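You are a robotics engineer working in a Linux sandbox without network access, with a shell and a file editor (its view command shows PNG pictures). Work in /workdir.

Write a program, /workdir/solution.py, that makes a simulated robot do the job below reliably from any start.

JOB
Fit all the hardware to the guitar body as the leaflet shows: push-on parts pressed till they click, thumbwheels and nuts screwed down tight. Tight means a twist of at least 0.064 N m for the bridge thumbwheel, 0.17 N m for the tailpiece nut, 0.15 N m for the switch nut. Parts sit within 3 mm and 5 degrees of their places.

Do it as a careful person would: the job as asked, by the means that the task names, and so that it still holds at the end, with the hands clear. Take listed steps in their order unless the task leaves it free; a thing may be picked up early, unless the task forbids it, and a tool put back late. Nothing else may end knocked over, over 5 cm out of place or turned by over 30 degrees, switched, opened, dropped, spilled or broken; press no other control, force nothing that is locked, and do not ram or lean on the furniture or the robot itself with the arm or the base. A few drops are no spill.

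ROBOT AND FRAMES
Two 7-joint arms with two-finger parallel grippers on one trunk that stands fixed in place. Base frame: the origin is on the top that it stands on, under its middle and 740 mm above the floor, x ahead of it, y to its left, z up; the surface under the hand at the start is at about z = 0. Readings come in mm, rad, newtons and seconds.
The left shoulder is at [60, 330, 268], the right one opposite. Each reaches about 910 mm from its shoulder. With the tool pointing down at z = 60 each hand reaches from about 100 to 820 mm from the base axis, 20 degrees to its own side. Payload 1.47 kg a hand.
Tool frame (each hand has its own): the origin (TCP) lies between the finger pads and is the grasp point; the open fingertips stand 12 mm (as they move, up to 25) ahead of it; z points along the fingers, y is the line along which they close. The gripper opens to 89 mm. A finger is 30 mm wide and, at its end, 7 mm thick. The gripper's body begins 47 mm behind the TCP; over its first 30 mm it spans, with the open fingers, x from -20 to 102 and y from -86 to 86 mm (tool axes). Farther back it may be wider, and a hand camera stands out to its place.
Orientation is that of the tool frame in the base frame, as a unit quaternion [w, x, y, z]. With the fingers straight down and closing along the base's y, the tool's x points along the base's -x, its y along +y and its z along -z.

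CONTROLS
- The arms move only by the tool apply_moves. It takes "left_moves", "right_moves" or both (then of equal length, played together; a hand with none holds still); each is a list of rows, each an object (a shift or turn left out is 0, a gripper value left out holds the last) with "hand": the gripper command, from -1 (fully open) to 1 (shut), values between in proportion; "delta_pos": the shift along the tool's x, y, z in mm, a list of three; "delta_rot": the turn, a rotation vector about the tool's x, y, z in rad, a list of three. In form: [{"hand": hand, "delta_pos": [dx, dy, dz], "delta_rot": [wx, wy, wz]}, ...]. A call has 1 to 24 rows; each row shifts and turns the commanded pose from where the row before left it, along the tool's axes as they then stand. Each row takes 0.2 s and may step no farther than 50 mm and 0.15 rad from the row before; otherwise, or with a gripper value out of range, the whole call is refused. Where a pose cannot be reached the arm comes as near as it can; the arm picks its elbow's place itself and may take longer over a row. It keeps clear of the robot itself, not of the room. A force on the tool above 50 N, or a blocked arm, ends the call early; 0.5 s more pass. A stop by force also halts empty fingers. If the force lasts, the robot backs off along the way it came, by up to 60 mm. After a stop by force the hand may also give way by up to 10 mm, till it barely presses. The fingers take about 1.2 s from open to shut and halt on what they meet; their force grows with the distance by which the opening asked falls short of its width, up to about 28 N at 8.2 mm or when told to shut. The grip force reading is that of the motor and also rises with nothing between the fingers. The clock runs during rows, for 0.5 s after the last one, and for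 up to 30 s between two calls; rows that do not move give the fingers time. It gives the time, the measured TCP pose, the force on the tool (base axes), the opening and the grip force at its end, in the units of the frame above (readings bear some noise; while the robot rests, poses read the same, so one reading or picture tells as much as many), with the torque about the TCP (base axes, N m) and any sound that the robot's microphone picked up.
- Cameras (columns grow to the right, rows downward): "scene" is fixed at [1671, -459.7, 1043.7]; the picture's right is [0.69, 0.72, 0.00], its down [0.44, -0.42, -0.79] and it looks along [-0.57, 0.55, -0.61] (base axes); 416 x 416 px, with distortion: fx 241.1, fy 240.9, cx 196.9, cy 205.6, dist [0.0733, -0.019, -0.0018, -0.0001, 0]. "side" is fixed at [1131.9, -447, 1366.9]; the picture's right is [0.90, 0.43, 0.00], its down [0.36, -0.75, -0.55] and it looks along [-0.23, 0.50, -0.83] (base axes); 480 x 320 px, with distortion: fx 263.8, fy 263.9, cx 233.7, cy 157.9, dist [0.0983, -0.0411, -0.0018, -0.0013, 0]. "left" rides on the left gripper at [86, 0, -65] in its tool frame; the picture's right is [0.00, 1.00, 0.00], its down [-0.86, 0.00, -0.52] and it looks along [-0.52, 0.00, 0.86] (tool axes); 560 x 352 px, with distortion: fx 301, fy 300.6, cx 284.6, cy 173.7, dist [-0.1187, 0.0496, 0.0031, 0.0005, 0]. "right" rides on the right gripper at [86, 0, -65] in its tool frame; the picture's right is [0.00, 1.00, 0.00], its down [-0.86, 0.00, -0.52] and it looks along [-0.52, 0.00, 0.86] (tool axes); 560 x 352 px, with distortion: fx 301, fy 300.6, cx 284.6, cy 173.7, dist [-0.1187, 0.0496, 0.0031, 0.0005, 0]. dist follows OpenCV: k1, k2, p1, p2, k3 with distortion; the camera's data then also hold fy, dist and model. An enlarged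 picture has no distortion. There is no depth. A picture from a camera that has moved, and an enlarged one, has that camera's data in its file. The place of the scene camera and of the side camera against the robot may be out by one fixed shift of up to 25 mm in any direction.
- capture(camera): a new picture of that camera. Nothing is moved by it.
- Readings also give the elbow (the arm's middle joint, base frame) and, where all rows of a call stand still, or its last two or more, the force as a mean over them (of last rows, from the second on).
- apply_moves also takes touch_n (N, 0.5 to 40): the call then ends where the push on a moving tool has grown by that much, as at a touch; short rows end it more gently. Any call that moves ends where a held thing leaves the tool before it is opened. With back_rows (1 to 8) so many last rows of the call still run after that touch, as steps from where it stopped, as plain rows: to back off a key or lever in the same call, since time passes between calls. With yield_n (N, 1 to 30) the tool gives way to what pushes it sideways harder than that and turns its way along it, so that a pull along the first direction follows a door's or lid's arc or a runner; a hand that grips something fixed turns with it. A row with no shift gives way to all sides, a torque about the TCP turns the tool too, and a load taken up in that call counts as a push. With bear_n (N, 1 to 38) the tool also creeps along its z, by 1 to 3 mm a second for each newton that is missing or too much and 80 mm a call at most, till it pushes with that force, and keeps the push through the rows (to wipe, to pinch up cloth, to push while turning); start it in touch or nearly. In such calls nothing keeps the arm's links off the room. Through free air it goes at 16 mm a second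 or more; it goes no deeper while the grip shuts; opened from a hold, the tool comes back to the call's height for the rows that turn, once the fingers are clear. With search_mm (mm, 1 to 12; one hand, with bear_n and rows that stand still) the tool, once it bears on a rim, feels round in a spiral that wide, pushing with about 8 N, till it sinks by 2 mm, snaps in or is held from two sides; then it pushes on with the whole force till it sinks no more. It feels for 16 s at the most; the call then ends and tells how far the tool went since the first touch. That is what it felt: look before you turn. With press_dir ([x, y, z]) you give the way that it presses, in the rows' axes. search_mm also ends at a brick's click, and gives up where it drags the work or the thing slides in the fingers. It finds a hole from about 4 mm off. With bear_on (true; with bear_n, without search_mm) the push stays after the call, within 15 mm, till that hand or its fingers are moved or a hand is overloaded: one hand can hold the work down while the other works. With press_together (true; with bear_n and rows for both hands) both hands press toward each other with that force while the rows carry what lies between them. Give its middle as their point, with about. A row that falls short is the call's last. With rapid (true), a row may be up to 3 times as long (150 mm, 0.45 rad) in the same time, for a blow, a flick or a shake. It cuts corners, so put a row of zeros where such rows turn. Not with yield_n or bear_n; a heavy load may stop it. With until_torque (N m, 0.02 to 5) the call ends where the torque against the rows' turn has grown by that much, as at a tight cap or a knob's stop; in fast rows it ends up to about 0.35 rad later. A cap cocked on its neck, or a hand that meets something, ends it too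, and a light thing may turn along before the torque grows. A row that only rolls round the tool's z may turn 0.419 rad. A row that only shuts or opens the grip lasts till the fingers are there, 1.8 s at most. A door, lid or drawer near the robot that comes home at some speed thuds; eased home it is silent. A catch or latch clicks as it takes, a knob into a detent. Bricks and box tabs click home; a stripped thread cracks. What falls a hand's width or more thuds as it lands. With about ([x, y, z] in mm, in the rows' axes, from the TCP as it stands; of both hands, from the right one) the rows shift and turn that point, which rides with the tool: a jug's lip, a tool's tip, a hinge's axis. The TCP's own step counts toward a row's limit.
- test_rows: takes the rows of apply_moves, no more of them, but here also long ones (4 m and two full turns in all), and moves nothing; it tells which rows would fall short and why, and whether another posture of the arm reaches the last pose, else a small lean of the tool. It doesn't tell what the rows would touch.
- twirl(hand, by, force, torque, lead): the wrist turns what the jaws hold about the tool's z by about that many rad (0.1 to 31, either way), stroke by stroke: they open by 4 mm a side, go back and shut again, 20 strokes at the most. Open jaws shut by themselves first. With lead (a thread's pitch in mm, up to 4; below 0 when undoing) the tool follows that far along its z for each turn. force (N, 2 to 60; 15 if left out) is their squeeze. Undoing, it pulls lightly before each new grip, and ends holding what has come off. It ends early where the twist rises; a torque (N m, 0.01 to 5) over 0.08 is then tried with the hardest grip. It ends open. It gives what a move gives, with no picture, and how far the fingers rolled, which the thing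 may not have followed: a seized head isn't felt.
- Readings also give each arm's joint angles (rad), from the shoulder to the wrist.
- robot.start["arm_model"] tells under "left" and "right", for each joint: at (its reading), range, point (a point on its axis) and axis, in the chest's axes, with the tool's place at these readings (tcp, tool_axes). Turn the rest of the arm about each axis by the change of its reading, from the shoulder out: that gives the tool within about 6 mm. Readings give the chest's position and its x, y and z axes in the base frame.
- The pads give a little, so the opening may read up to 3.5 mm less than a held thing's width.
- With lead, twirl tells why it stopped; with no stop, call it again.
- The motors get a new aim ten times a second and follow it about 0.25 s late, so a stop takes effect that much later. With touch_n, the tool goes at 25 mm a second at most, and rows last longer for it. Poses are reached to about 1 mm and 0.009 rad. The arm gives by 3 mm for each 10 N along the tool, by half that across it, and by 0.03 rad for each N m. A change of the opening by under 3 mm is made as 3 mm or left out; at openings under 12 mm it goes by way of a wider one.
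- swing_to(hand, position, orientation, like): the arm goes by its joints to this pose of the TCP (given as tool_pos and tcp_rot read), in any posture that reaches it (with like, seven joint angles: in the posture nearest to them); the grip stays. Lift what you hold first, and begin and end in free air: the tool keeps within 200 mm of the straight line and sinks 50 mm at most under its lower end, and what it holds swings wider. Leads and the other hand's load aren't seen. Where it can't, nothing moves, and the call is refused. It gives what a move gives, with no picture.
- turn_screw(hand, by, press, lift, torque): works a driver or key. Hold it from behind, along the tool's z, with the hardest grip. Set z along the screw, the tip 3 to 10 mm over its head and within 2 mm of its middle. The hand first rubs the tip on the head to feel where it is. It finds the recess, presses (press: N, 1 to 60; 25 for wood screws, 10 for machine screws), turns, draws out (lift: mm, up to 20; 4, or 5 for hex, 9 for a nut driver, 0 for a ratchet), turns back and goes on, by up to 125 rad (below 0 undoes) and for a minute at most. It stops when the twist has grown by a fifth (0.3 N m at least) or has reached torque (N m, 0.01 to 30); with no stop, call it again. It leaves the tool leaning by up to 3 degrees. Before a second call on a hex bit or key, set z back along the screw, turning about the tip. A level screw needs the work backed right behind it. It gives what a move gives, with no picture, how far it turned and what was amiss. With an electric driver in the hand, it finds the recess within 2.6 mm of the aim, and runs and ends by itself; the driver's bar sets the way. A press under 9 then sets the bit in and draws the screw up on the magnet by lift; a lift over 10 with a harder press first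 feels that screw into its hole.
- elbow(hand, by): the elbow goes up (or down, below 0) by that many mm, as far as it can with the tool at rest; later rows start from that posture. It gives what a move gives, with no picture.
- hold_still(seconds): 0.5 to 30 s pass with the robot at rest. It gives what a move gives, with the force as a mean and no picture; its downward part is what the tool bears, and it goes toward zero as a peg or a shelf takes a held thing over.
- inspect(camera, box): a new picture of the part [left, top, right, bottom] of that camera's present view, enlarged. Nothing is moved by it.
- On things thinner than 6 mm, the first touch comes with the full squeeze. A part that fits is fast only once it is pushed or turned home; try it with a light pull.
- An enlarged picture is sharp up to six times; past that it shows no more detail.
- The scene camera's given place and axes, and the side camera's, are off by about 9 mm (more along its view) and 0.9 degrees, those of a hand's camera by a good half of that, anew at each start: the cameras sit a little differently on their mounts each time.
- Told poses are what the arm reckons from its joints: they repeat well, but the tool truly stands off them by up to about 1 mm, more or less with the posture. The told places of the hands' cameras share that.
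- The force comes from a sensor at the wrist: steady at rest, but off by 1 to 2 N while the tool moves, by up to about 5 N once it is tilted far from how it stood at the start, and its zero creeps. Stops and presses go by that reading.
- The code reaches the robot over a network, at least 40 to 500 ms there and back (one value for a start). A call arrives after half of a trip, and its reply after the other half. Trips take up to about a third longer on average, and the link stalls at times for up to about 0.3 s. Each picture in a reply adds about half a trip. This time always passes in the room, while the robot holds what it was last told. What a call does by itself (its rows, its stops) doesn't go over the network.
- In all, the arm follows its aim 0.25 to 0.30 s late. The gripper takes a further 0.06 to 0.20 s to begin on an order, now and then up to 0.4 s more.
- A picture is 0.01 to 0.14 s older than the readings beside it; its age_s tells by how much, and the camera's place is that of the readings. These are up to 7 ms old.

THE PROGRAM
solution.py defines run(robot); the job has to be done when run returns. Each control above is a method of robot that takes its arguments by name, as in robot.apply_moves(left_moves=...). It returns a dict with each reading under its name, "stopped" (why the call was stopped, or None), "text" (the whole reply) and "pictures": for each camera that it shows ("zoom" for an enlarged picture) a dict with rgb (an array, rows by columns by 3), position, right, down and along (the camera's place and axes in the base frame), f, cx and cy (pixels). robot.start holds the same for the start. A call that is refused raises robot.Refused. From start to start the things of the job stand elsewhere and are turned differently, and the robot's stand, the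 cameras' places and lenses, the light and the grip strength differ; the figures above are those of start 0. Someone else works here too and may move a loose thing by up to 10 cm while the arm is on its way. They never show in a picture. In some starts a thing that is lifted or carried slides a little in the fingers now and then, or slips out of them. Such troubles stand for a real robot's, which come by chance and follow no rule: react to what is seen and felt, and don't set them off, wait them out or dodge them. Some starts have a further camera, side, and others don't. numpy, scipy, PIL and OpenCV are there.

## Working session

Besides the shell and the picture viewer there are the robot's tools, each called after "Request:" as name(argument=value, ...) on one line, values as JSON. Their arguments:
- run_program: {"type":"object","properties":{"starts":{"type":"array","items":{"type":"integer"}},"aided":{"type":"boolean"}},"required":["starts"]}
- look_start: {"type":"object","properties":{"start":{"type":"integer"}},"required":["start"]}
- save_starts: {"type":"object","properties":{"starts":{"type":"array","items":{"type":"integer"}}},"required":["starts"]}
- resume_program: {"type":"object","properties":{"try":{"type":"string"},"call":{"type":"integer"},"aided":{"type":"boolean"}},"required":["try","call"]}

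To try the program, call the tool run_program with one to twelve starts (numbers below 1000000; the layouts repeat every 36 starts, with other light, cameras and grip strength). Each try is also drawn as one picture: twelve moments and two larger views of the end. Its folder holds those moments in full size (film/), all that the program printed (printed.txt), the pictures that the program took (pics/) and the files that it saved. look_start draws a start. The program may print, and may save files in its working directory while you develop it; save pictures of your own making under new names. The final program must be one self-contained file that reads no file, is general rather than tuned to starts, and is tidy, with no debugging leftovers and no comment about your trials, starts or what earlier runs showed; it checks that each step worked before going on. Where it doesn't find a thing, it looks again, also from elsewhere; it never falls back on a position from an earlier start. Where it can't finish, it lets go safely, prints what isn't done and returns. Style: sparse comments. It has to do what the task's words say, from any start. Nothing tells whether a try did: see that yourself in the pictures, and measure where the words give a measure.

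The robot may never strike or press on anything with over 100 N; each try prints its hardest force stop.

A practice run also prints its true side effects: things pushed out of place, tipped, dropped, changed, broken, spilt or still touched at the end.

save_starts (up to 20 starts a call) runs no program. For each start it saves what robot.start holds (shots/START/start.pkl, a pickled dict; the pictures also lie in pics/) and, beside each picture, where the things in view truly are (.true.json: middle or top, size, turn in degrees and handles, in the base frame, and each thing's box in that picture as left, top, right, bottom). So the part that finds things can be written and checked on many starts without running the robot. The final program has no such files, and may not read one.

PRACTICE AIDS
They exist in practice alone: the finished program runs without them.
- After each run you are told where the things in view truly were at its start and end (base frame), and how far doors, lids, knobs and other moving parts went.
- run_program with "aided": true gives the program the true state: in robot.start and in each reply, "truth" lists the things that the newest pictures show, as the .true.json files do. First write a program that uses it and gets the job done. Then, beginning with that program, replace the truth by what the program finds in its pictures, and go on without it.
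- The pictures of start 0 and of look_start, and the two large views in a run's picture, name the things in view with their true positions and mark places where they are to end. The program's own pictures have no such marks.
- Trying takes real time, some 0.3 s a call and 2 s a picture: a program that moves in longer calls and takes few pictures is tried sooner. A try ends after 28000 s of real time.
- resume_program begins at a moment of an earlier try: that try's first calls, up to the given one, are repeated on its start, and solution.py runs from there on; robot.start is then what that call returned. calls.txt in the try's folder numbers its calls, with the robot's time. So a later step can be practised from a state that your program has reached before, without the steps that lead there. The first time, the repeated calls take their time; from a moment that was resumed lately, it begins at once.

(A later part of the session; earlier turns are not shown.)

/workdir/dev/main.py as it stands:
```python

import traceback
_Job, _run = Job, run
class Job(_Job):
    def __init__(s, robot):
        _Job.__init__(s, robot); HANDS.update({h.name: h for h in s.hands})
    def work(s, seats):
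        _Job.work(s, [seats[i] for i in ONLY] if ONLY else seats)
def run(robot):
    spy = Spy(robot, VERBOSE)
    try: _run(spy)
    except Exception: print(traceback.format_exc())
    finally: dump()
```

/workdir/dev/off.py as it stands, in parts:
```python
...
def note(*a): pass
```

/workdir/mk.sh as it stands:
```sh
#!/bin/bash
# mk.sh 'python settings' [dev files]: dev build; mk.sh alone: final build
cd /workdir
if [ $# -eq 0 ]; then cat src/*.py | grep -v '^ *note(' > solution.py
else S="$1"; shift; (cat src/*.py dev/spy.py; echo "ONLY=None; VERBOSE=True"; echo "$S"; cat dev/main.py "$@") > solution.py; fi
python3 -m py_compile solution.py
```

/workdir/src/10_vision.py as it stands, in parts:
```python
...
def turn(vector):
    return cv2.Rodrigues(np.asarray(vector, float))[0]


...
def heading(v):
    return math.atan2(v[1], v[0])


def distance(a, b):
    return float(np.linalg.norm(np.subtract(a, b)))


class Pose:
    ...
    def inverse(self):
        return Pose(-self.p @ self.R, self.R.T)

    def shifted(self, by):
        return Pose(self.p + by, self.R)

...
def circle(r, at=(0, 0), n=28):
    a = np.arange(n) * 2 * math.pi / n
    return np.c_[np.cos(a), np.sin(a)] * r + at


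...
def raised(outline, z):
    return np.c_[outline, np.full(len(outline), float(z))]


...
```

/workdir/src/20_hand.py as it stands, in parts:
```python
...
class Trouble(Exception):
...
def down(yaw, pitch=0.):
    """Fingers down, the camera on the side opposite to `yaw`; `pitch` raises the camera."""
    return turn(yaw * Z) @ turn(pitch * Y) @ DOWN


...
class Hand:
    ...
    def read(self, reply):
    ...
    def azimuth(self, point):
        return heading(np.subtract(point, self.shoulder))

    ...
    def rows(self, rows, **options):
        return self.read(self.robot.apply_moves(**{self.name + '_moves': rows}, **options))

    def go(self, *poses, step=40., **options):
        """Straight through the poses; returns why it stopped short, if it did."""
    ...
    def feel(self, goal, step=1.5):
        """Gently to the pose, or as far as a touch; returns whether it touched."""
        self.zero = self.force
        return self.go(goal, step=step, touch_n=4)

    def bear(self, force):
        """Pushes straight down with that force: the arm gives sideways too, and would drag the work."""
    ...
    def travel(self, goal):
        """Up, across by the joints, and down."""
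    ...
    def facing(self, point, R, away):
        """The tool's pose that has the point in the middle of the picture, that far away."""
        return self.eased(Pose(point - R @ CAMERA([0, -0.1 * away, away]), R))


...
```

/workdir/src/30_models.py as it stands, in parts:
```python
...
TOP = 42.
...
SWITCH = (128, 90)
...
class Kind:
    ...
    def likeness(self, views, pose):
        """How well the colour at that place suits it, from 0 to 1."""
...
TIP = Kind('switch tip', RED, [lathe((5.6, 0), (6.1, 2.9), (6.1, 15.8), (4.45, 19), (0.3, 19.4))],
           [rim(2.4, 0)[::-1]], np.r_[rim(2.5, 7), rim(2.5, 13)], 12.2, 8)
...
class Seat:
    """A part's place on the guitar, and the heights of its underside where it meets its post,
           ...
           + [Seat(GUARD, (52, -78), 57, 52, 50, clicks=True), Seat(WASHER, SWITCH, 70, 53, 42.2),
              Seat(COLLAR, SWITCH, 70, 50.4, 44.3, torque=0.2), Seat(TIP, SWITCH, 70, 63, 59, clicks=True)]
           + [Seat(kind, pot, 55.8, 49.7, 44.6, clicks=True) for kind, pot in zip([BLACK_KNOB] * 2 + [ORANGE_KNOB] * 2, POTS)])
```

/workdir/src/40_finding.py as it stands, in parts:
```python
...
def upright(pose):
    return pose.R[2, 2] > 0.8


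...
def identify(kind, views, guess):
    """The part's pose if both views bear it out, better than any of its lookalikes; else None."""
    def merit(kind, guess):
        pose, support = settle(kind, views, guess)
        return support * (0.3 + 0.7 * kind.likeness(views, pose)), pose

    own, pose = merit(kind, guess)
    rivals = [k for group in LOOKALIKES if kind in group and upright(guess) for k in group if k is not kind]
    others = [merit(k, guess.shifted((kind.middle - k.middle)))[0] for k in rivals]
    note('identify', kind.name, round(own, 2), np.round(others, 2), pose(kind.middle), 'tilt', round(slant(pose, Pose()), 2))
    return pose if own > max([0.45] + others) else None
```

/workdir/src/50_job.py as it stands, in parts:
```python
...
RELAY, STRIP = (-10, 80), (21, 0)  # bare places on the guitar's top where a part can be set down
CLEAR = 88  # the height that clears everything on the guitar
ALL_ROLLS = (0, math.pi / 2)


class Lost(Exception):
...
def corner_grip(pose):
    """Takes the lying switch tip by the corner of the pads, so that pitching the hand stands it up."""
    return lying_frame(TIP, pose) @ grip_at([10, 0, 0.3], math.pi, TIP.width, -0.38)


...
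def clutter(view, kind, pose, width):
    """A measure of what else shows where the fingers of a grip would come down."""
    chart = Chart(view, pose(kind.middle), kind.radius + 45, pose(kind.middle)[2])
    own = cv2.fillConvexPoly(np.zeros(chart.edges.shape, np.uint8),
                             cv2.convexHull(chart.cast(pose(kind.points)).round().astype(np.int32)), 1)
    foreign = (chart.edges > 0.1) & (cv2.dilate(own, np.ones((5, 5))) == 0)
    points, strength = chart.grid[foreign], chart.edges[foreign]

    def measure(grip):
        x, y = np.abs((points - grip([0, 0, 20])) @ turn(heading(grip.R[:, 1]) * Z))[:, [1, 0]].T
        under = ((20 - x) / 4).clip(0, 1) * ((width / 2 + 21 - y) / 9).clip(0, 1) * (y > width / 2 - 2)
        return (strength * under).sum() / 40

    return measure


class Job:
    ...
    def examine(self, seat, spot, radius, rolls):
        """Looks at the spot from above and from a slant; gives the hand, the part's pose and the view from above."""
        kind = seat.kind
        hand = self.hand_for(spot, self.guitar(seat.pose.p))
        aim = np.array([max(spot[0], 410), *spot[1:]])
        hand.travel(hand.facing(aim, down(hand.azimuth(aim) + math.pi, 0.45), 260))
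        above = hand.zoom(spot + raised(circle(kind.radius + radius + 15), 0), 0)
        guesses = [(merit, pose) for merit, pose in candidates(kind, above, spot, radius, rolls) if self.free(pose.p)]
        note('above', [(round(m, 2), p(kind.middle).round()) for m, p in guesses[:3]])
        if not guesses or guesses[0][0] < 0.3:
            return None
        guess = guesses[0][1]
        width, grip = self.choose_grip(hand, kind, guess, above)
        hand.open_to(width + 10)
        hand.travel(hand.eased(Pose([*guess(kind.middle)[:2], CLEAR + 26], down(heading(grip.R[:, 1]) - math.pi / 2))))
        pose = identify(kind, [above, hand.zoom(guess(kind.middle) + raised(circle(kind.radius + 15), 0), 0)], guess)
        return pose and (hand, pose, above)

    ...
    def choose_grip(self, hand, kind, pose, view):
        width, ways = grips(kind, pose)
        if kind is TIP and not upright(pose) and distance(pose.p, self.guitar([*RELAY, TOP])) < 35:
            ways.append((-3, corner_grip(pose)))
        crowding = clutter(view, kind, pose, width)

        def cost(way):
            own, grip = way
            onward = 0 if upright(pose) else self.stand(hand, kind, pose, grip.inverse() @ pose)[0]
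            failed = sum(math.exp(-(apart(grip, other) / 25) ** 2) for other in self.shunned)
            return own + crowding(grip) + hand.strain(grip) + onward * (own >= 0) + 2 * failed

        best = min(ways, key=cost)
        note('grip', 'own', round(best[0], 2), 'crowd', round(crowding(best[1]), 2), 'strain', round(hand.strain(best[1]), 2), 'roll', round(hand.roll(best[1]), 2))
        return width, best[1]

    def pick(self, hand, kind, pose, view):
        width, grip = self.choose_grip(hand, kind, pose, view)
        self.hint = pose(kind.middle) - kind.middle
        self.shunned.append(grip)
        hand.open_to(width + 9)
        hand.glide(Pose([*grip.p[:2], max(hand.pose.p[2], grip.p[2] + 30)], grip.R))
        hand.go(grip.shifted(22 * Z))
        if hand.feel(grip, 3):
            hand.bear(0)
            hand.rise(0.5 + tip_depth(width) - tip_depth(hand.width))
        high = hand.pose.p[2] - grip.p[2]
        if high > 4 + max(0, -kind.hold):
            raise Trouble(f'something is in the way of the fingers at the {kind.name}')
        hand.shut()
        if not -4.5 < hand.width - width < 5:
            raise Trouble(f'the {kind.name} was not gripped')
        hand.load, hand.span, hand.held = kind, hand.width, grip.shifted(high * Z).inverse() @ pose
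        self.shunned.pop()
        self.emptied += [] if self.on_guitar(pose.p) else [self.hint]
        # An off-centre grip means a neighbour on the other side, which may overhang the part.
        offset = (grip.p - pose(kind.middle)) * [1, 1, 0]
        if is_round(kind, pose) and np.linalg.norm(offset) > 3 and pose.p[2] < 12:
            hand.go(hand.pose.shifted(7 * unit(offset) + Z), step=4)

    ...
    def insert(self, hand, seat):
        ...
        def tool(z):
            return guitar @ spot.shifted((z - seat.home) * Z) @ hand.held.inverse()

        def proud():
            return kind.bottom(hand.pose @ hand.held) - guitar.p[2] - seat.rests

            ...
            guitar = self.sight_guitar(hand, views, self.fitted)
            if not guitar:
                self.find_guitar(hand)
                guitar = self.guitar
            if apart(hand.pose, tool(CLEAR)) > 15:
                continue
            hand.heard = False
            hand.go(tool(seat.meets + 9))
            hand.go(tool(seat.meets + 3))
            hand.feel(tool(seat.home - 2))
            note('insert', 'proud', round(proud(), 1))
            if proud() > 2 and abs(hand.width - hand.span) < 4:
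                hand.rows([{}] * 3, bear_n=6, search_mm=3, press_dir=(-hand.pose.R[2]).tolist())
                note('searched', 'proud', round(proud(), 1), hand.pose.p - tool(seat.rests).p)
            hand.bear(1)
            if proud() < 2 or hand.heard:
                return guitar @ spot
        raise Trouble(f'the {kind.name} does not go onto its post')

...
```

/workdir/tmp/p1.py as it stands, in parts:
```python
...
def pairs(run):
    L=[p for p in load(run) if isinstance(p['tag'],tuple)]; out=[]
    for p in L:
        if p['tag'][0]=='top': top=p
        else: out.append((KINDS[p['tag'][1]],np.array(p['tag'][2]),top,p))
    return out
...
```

View /workdir/tmp/a.png

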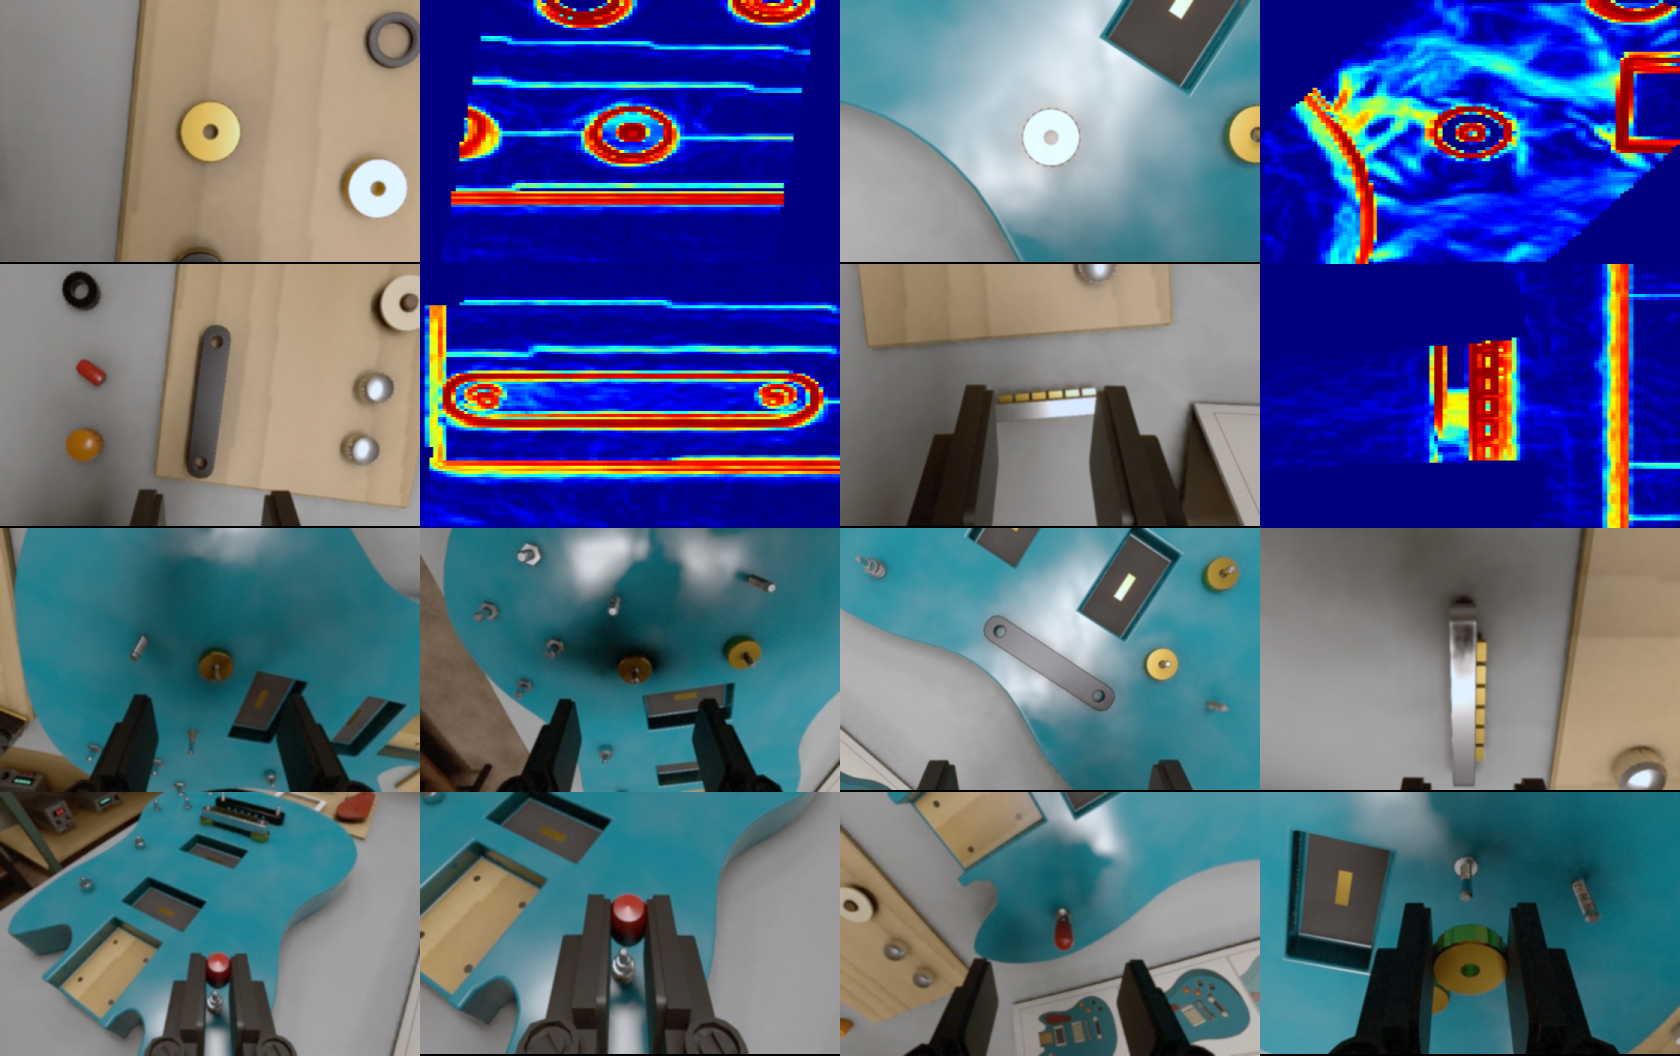

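```bash
cd /workdir; cat > ed.py <<'E'
def sub(p,*pairs):
    s=open('/workdir/'+p).read()
    for a,b in zip(pairs[::2],pairs[1::2]):
        assert s.count(a)==1,(s.count(a),a)
        s=s.replace(a,b)
    open('/workdir/'+p,'w').write(s)
E
python3 - <<'E'
from ed import sub
sub('src/50_job.py',
"""    foreign = (chart.edges > 0.1) & (cv2.dilate(own, np.ones((5, 5))) == 0)
    points, strength = chart.grid[foreign], chart.edges[foreign]
""","""    foreign = (chart.edges > 0.45) & (cv2.dilate(own, np.ones((5, 5))) == 0)
    points, strength = chart.grid[foreign], (chart.edges[foreign] - 0.45) / 0.5
""",
"""        aim = np.array([max(spot[0], 410), *spot[1:]])
        hand.travel(hand.facing(aim, down(hand.azimuth(aim) + math.pi, 0.45), 260))
""","""        hand.travel(hand.facing(spot, down(hand.azimuth(spot) + math.pi, 0.45), 260 + 1.2 * max(0, 420 - spot[0])))
""",
"guesses[0][0] < 0.3:","guesses[0][0] < 0.2:",
"""        if kind is TIP and not upright(pose) and distance(pose.p, self.guitar([*RELAY, TOP])) < 35:
            ways.append((-3, corner_grip(pose)))
""","""        bare = any(distance(pose(kind.middle), self.guitar([*spot, TOP + 7])) < 22 for spot in (RELAY, STRIP))
        if bare and kind is TIP and not upright(pose):
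            ways.append((-3, corner_grip(pose)))
""",
"return own + crowding(grip) + hand","return own + (0 if bare else crowding(grip)) + hand",
"""        high = hand.pose.p[2] - grip.p[2]
        if high > 4 + max(0, -kind.hold):""","""        if hand.pose.p[2] - grip.p[2] > 4 + max(0, -kind.hold):""",
"""        hand.load, hand.span, hand.held = kind, hand.width, grip.shifted(high * Z).inverse() @ pose
""","""        reached = grip @ Pose(grip.inverse()(hand.pose.p) * [1, 0, 1])
        hand.load, hand.span, hand.held = kind, hand.width, reached.inverse() @ pose
""",
"""            hand.go(tool(seat.meets + 3))
            hand.feel(tool(seat.home - 2))
            note('insert', 'proud', round(proud(), 1))
            if proud() > 2 and abs(hand.width - hand.span) < 4:
                hand.rows([{}] * 3, bear_n=6, search_mm=3, press_dir=(-hand.pose.R[2]).tolist())
                note('searched', 'proud', round(proud(), 1), hand.pose.p - tool(seat.rests).p)
            hand.bear(1)
            if proud() < 2 or hand.heard:
                return guitar @ spot
""","""            for offset in PROBES:
                hand.go(hand.pose.shifted((seat.meets + 2 - seat.rests - proud()).clip(0) * Z), tool(seat.meets + 3).shifted(offset))
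                hand.feel(tool(seat.home - 2).shifted(offset))
                note('probe', offset[:2], 'off', (hand.pose.p - tool(0).p)[:2] @ turn(heading(hand.pose.R[:, 1]) * Z - math.pi / 2 * Z)[:2, :2] * [-1, 1], 'proud', round(proud(), 1))
                before = math.inf
                while 1.5 < proud() < before - 1 and not hand.heard:
                    before = proud()
                    hand.bear(6)
                    if 1.5 < proud() < before - 1:
                        hand.bear(0)
                        hand.feel(hand.pose.shifted((seat.home - 2 - seat.rests - proud()) * Z))
                    note('  eased', round(proud(), 1))
                hand.bear(0)
                if abs(hand.width - hand.span) > 4:
                    raise Trouble(f'the {kind.name} slipped from the fingers')
                if proud() < 2 or hand.heard:
                    return guitar @ spot
""",
"ALL_ROLLS = (0, math.pi / 2)\n","ALL_ROLLS = (0, math.pi / 2)\nPROBES = raised(np.r_[[[0, 0]], circle(1.2, n=6)[[0, 3, 1, 4, 2, 5]], circle(2.3, n=9)], 0)\n",
)
sub('src/40_finding.py',
"        return support * (0.3 + 0.7 * kind.likeness(views, pose)), pose","        return support * (0.55 + 0.45 * kind.likeness(views, pose)), pose",
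"max([0.45] + others)","max([0.48] + others)")
sub('src/30_models.py',"Seat(TIP, SWITCH, 70, 63, 59,","Seat(TIP, SWITCH, 70, 65, 60.3,")
E
./mk.sh 'for i in (2,5,11): LEAFLET[i].clicks=True
LEAFLET[5].rests=51.5'
```

```text
(no output)
```

Request:
run_program(starts=[0,4,14,27])

```text
start 0: the program ran to its end; ended at 694 s after 448 calls; force stops 0; side effects: none; picture: runs/021_start0/film.png
truly, at the start (base frame, mm): guitar body middle [539.0, -35.0, 35.0], turned 93.0 degrees; saddle bridge middle [337.0, 301.0, 7.0], turned -180.0 degrees; tailpiece middle [438.0, 377.0, 15.0], turned 90.0 degrees; switch washer middle [520.0, 255.0, 19.0], turned 90.0 degrees; black pickup middle [659.0, -312.0, 22.0], turned -19.0 degrees; pickup ring middle [512.0, -319.0, 12.0], turned 87.0 degrees; cream pickup middle [613.0, -411.0, 22.0], turned 82.0 degrees; pickup ring middle [498.0, -441.0, 12.0], turned -167.0 degrees; bridge thumbwheel middle [520.0, 315.0, 12.0], turned 90.0 degrees; tailpiece nut middle [420.0, 266.0, 16.0], turned 131.0 degrees; bridge thumbwheel middle [534.0, 379.0, 12.0], turned 34.0 degrees; tailpiece nut middle [463.0, 264.0, 16.0], turned -104.0 degrees; volume knob middle [583.0, 264.0, 17.0], turned -42.0 degrees; volume knob middle [398.0, 461.0, 9.0], turned 62.0 degrees; tone knob middle [616.0, 346.0, 17.0], turned -65.0 degrees; tone knob middle [609.0, 474.0, 9.0], turned -96.0 degrees
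truly, at the end (base frame, mm): guitar body middle [539.0, -35.0, 35.0], turned 93.0 degrees; saddle bridge middle [337.0, 301.0, 7.0], turned -180.0 degrees; tailpiece middle [542.0, -159.0, 49.0], turned -88.0 degrees; switch washer middle [520.0, 255.0, 19.0], turned 90.0 degrees; black pickup middle [659.0, -312.0, 22.0], turned -19.0 degrees; pickup ring middle [512.0, -319.0, 12.0], turned 87.0 degrees; cream pickup middle [613.0, -411.0, 22.0], turned 82.0 degrees; pickup ring middle [498.0, -441.0, 12.0], turned -167.0 degrees; bridge thumbwheel middle [578.0, -109.0, 47.0], turned 43.0 degrees; tailpiece nut middle [420.0, 266.0, 16.0], turned 131.0 degrees; bridge thumbwheel middle [504.0, -112.0, 47.0], turned 74.0 degrees; tailpiece nut middle [525.0, -189.0, 50.0], turned 165.0 degrees; volume knob middle [583.0, 264.0, 17.0], turned -42.0 degrees; tone knob middle [616.0, 346.0, 17.0], turned -65.0 degrees; pickguard middle [417.0, -359.0, 20.0], turned 90.0 degrees; pickup board middle [520.0, -365.0, 9.0], turned 90.0 degrees
Trying again: the tailpiece nut is not on its place.
Stopping: no loose tailpiece nut is to be seen.
Not done: the tailpiece may not be fully home; tailpiece nut not fitted; tailpiece nut not fitted; bridge not fitted; cream pickup not fitted; black pickup not fitted; pickup ring not fitted; pickup ring not fitted; pickguard not fitted; switch washer not fitted; switch nut not fitted; switch tip not fitted; black knob not fitted; black knob not fitted; orange knob not fitted; orange knob not fitted.

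start 4: the program ran to its end; ended at 2569 s after 1307 calls; force stops 0; side effects: none; picture: runs/021_start4/film.png
truly, at the start (base frame, mm): guitar body middle [519.0, 33.0, 35.0], turned 94.0 degrees; saddle bridge middle [370.0, 327.0, 14.0], turned -135.0 degrees; tailpiece middle [438.0, 427.0, 15.0], turned 90.0 degrees; switch washer middle [520.0, 305.0, 19.0], turned 90.0 degrees; black pickup middle [620.0, -262.0, 22.0], turned 114.0 degrees; pickup ring middle [512.0, -269.0, 12.0], turned 87.0 degrees; cream pickup middle [613.0, -361.0, 22.0], turned 82.0 degrees; pickup ring middle [512.0, -406.0, 12.0], turned 168.0 degrees; bridge thumbwheel middle [520.0, 365.0, 12.0], turned 90.0 degrees; tailpiece nut middle [464.0, 305.0, 16.0], turned 90.0 degrees; bridge thumbwheel middle [520.0, 423.0, 12.0], turned 90.0 degrees; tailpiece nut middle [464.0, 361.0, 16.0], turned 90.0 degrees; volume knob middle [417.0, 514.0, 9.0], turned 86.0 degrees; volume knob middle [617.0, 446.0, 17.0], turned 125.0 degrees; tone knob middle [635.0, 391.0, 17.0], turned 45.0 degrees; tone knob middle [473.0, 502.0, 9.0], turned 133.0 degrees
truly, at the end (base frame, mm): guitar body middle [519.0, 33.0, 35.0], turned 94.0 degrees; saddle bridge middle [524.0, -42.0, 59.0], turned -86.0 degrees; tailpiece middle [526.0, -91.0, 49.0], turned 94.0 degrees; switch washer middle [418.0, 155.0, 43.0], turned 135.0 degrees; black pickup middle [513.0, 101.0, 40.0], turned 94.0 degrees; pickup ring middle [513.0, 101.0, 46.0], turned 94.0 degrees; cream pickup middle [520.0, 7.0, 40.0], turned 94.0 degrees; pickup ring middle [520.0, 8.0, 46.0], turned 94.0 degrees; bridge thumbwheel middle [487.0, -45.0, 47.0], turned 10.0 degrees; bridge thumbwheel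 middle [560.0, -39.0, 47.0], turned 105.0 degrees; tailpiece nut middle [568.0, -87.0, 63.0], turned 72.0 degrees; volume knob middle [439.0, 6.0, 51.0], turned -130.0 degrees; tone knob middle [611.0, -118.0, 55.0], turned -13.0 degrees; tone knob middle [648.0, -89.0, 55.0], turned -23.0 degrees; switch nut middle [419.0, 155.0, 48.0], turned 95.0 degrees; switch tip middle [419.0, 155.0, 70.0], turned 64.0 degrees
Trying again: something is in the way of the fingers at the tailpiece nut.
Trying again: the black knob has turned in the fingers.
Trying again: the orange knob has turned in the fingers.
Trying again: the orange knob has turned in the fingers.
Trying again: the orange knob has turned in the fingers.
Trying again: the orange knob has turned in the fingers.
Trying again: the orange knob has turned in the fingers.
Trying again: the orange knob has turned in the fingers.
Stopping: the orange knob could not be fitted.
Not done: the tailpiece may not be fully home; the bridge may not be fully home; the switch washer may not be fully home; orange knob not fitted.

start 14: the program ran to its end; ended at 2147 s after 1018 calls; force stops 1, the hardest at 50 N; side effects: none; picture: runs/021_start14/film.png
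truly, at the start (base frame, mm): guitar body middle [541.0, 25.0, 35.0], turned 88.0 degrees; saddle bridge middle [351.0, 324.0, 12.0], turned -91.0 degrees; tailpiece middle [438.0, 427.0, 15.0], turned 90.0 degrees; switch washer middle [520.0, 305.0, 19.0], turned 90.0 degrees; black pickup middle [670.0, -252.0, 20.0], turned -17.0 degrees; pickup ring middle [545.0, -267.0, 12.0], turned -21.0 degrees; cream pickup middle [613.0, -361.0, 22.0], turned 82.0 degrees; pickup ring middle [512.0, -361.0, 12.0], turned 92.0 degrees; bridge thumbwheel middle [534.0, 385.0, 12.0], turned -173.0 degrees; tailpiece nut middle [464.0, 305.0, 16.0], turned 90.0 degrees; bridge thumbwheel middle [520.0, 423.0, 12.0], turned 90.0 degrees; tailpiece nut middle [464.0, 361.0, 16.0], turned 90.0 degrees; volume knob middle [627.0, 502.0, 9.0], turned -10.0 degrees; volume knob middle [522.0, 492.0, 9.0], turned 33.0 degrees; tone knob middle [384.0, 526.0, 9.0], turned 83.0 degrees; tone knob middle [577.0, 521.0, 9.0], turned -12.0 degrees
truly, at the end (base frame, mm): guitar body middle [539.0, 25.0, 35.0], turned 88.0 degrees; saddle bridge middle [536.0, -50.0, 59.0], turned -92.0 degrees; tailpiece middle [534.0, -97.0, 49.0], turned 88.0 degrees; switch washer middle [452.0, 156.0, 43.0], turned 147.0 degrees; black pickup middle [540.0, 93.0, 40.0], turned -92.0 degrees; pickup ring middle [540.0, 94.0, 46.0], turned -91.0 degrees; cream pickup middle [538.0, 0.0, 40.0], turned 88.0 degrees; pickup ring middle [538.0, 0.0, 46.0], turned 88.0 degrees; bridge thumbwheel middle [499.0, -49.0, 47.0], turned -175.0 degrees; tailpiece nut middle [494.0, -97.0, 63.0], turned 43.0 degrees; bridge thumbwheel middle [573.0, -51.0, 47.0], turned 69.0 degrees; tailpiece nut middle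 [576.0, -99.0, 63.0], turned 65.0 degrees; tone knob middle [457.0, 7.0, 51.0], turned 26.0 degrees; switch nut middle [452.0, 156.0, 48.0], turned -85.0 degrees; switch tip middle [452.0, 156.0, 70.0], turned 120.0 degrees; pickguard middle [624.0, 85.0, 52.0], turned 88.0 degrees
Trying again: the left hand was stopped on its way (stopped in row 3 (left hand): the held thing left the tool; the commanded pose is now the measured one).
Trying again: the black knob has turned in the fingers.
Trying again: the black knob has turned in the fingers.
Trying again: the black knob has turned in the fingers.
Trying again: the black knob has turned in the fingers.
Trying again: the black knob has turned in the fingers.
Trying again: the black knob has turned in the fingers.
Stopping: the black knob could not be fitted.
Not done: the tailpiece may not be fully home; the bridge may not be fully home; the switch washer may not be fully home; black knob not fitted; black knob not fitted; orange knob not fitted; orange knob not fitted.

start 27: the program ran to its end; ended at 543 s after 393 calls; force stops 0; side effects: none; picture: runs/021_start27/film.png
truly, at the start (base frame, mm): guitar body middle [530.0, -66.0, 35.0], turned 93.0 degrees; saddle bridge middle [400.0, 254.0, 16.0], turned 47.0 degrees; tailpiece middle [438.0, 327.0, 15.0], turned 90.0 degrees; switch washer middle [520.0, 205.0, 19.0], turned 90.0 degrees; black pickup middle [647.0, -359.0, 22.0], turned 15.0 degrees; pickup ring middle [542.0, -356.0, 12.0], turned 3.0 degrees; cream pickup middle [620.0, -465.0, 22.0], turned 80.0 degrees; pickup ring middle [489.0, -512.0, 11.0], turned -79.0 degrees; bridge thumbwheel middle [520.0, 265.0, 12.0], turned 90.0 degrees; tailpiece nut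 middle [464.0, 205.0, 16.0], turned 90.0 degrees; bridge thumbwheel middle [538.0, 216.0, 12.0], turned -119.0 degrees; tailpiece nut middle [476.0, 274.0, 16.0], turned 169.0 degrees; volume knob middle [636.0, 283.0, 17.0], turned -104.0 degrees; volume knob middle [523.0, 404.0, 9.0], turned -175.0 degrees; tone knob middle [414.0, 412.0, 9.0], turned -128.0 degrees; tone knob middle [577.0, 416.0, 9.0], turned 40.0 degrees
truly, at the end (base frame, mm): guitar body middle [530.0, -65.0, 35.0], turned 93.0 degrees; saddle bridge middle [400.0, 254.0, 16.0], turned 47.0 degrees; tailpiece middle [438.0, 327.0, 15.0], turned 90.0 degrees; switch washer middle [520.0, 205.0, 19.0], turned 90.0 degrees; black pickup middle [653.0, -361.0, 22.0], turned 15.0 degrees; pickup ring middle [543.0, -356.0, 12.0], turned 3.0 degrees; cream pickup middle [620.0, -465.0, 22.0], turned 80.0 degrees; pickup ring middle [489.0, -512.0, 11.0], turned -80.0 degrees; bridge thumbwheel middle [496.0, -143.0, 47.0], turned 39.0 degrees; tailpiece nut middle [464.0, 205.0, 16.0], turned 90.0 degrees; bridge thumbwheel middle [538.0, 216.0, 12.0], turned -119.0 degrees; tailpiece nut middle [476.0, 274.0, 16.0], turned 169.0 degrees; volume knob middle [636.0, 283.0, 17.0], turned -104.0 degrees; switch nut middle [584.0, 207.0, 13.0], turned -92.0 degrees; pickguard middle [426.0, -406.0, 20.0], turned 88.0 degrees; pickup board middle [528.0, -416.0, 9.0], turned 88.0 degrees
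Trying again: something is in the way of the fingers at the thumbwheel.
Trying again: the thumbwheel was not gripped.
Trying again: the thumbwheel was not gripped.
Trying again: the thumbwheel was not gripped.
Trying again: the thumbwheel was not gripped.
Trying again: the thumbwheel was not gripped.
Stopping: the thumbwheel could not be fitted.
Not done: thumbwheel not fitted; tailpiece not fitted; tailpiece nut not fitted; tailpiece nut not fitted; bridge not fitted; cream pickup not fitted; black pickup not fitted; pickup ring not fitted; pickup ring not fitted; pickguard not fitted; switch washer not fitted; switch nut not fitted; switch tip not fitted; black knob not fitted; black knob not fitted; orange knob not fitted; orange knob not fitted.
```

```bash
cd /workdir; ls; wc -l src/*; cat mk.sh; cat dev/main.py; ls runs | tail -8
```

```text
__pycache__
dev
ed.py
log.sh
mk.sh
pic.py
pics
runs
shots
show.py
solution.py
src
start0
tmp
  275 src/10_vision.py
  212 src/20_hand.py
  135 src/30_models.py
  180 src/40_finding.py
  492 src/50_job.py
   13 src/90_run.py
 1307 total
#!/bin/bash
# mk.sh 'python settings' [dev files]: dev build; mk.sh alone: final build
cd /workdir
if [ $# -eq 0 ]; then cat src/*.py | grep -v '^ *note(' > solution.py
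else S="$1"; shift; (cat src/*.py dev/spy.py; echo "ONLY=None; VERBOSE=True"; echo "$S"; cat dev/main.py "$@") > solution.py; fi
python3 -m py_compile solution.py

import traceback
_Job, _run = Job, run
class Job(_Job):
    def __init__(s, robot):
        _Job.__init__(s, robot); HANDS.update({h.name: h for h in s.hands})
    def work(s, seats):
        _Job.work(s, [seats[i] for i in ONLY] if ONLY else seats)
def run(robot):
    spy = Spy(robot, VERBOSE)
    try: _run(spy)
    except Exception: print(traceback.format_exc())
    finally: dump()
019_start48
019_start52
019_start59
020_start0
021_start0
021_start14
021_start27
021_start4
```

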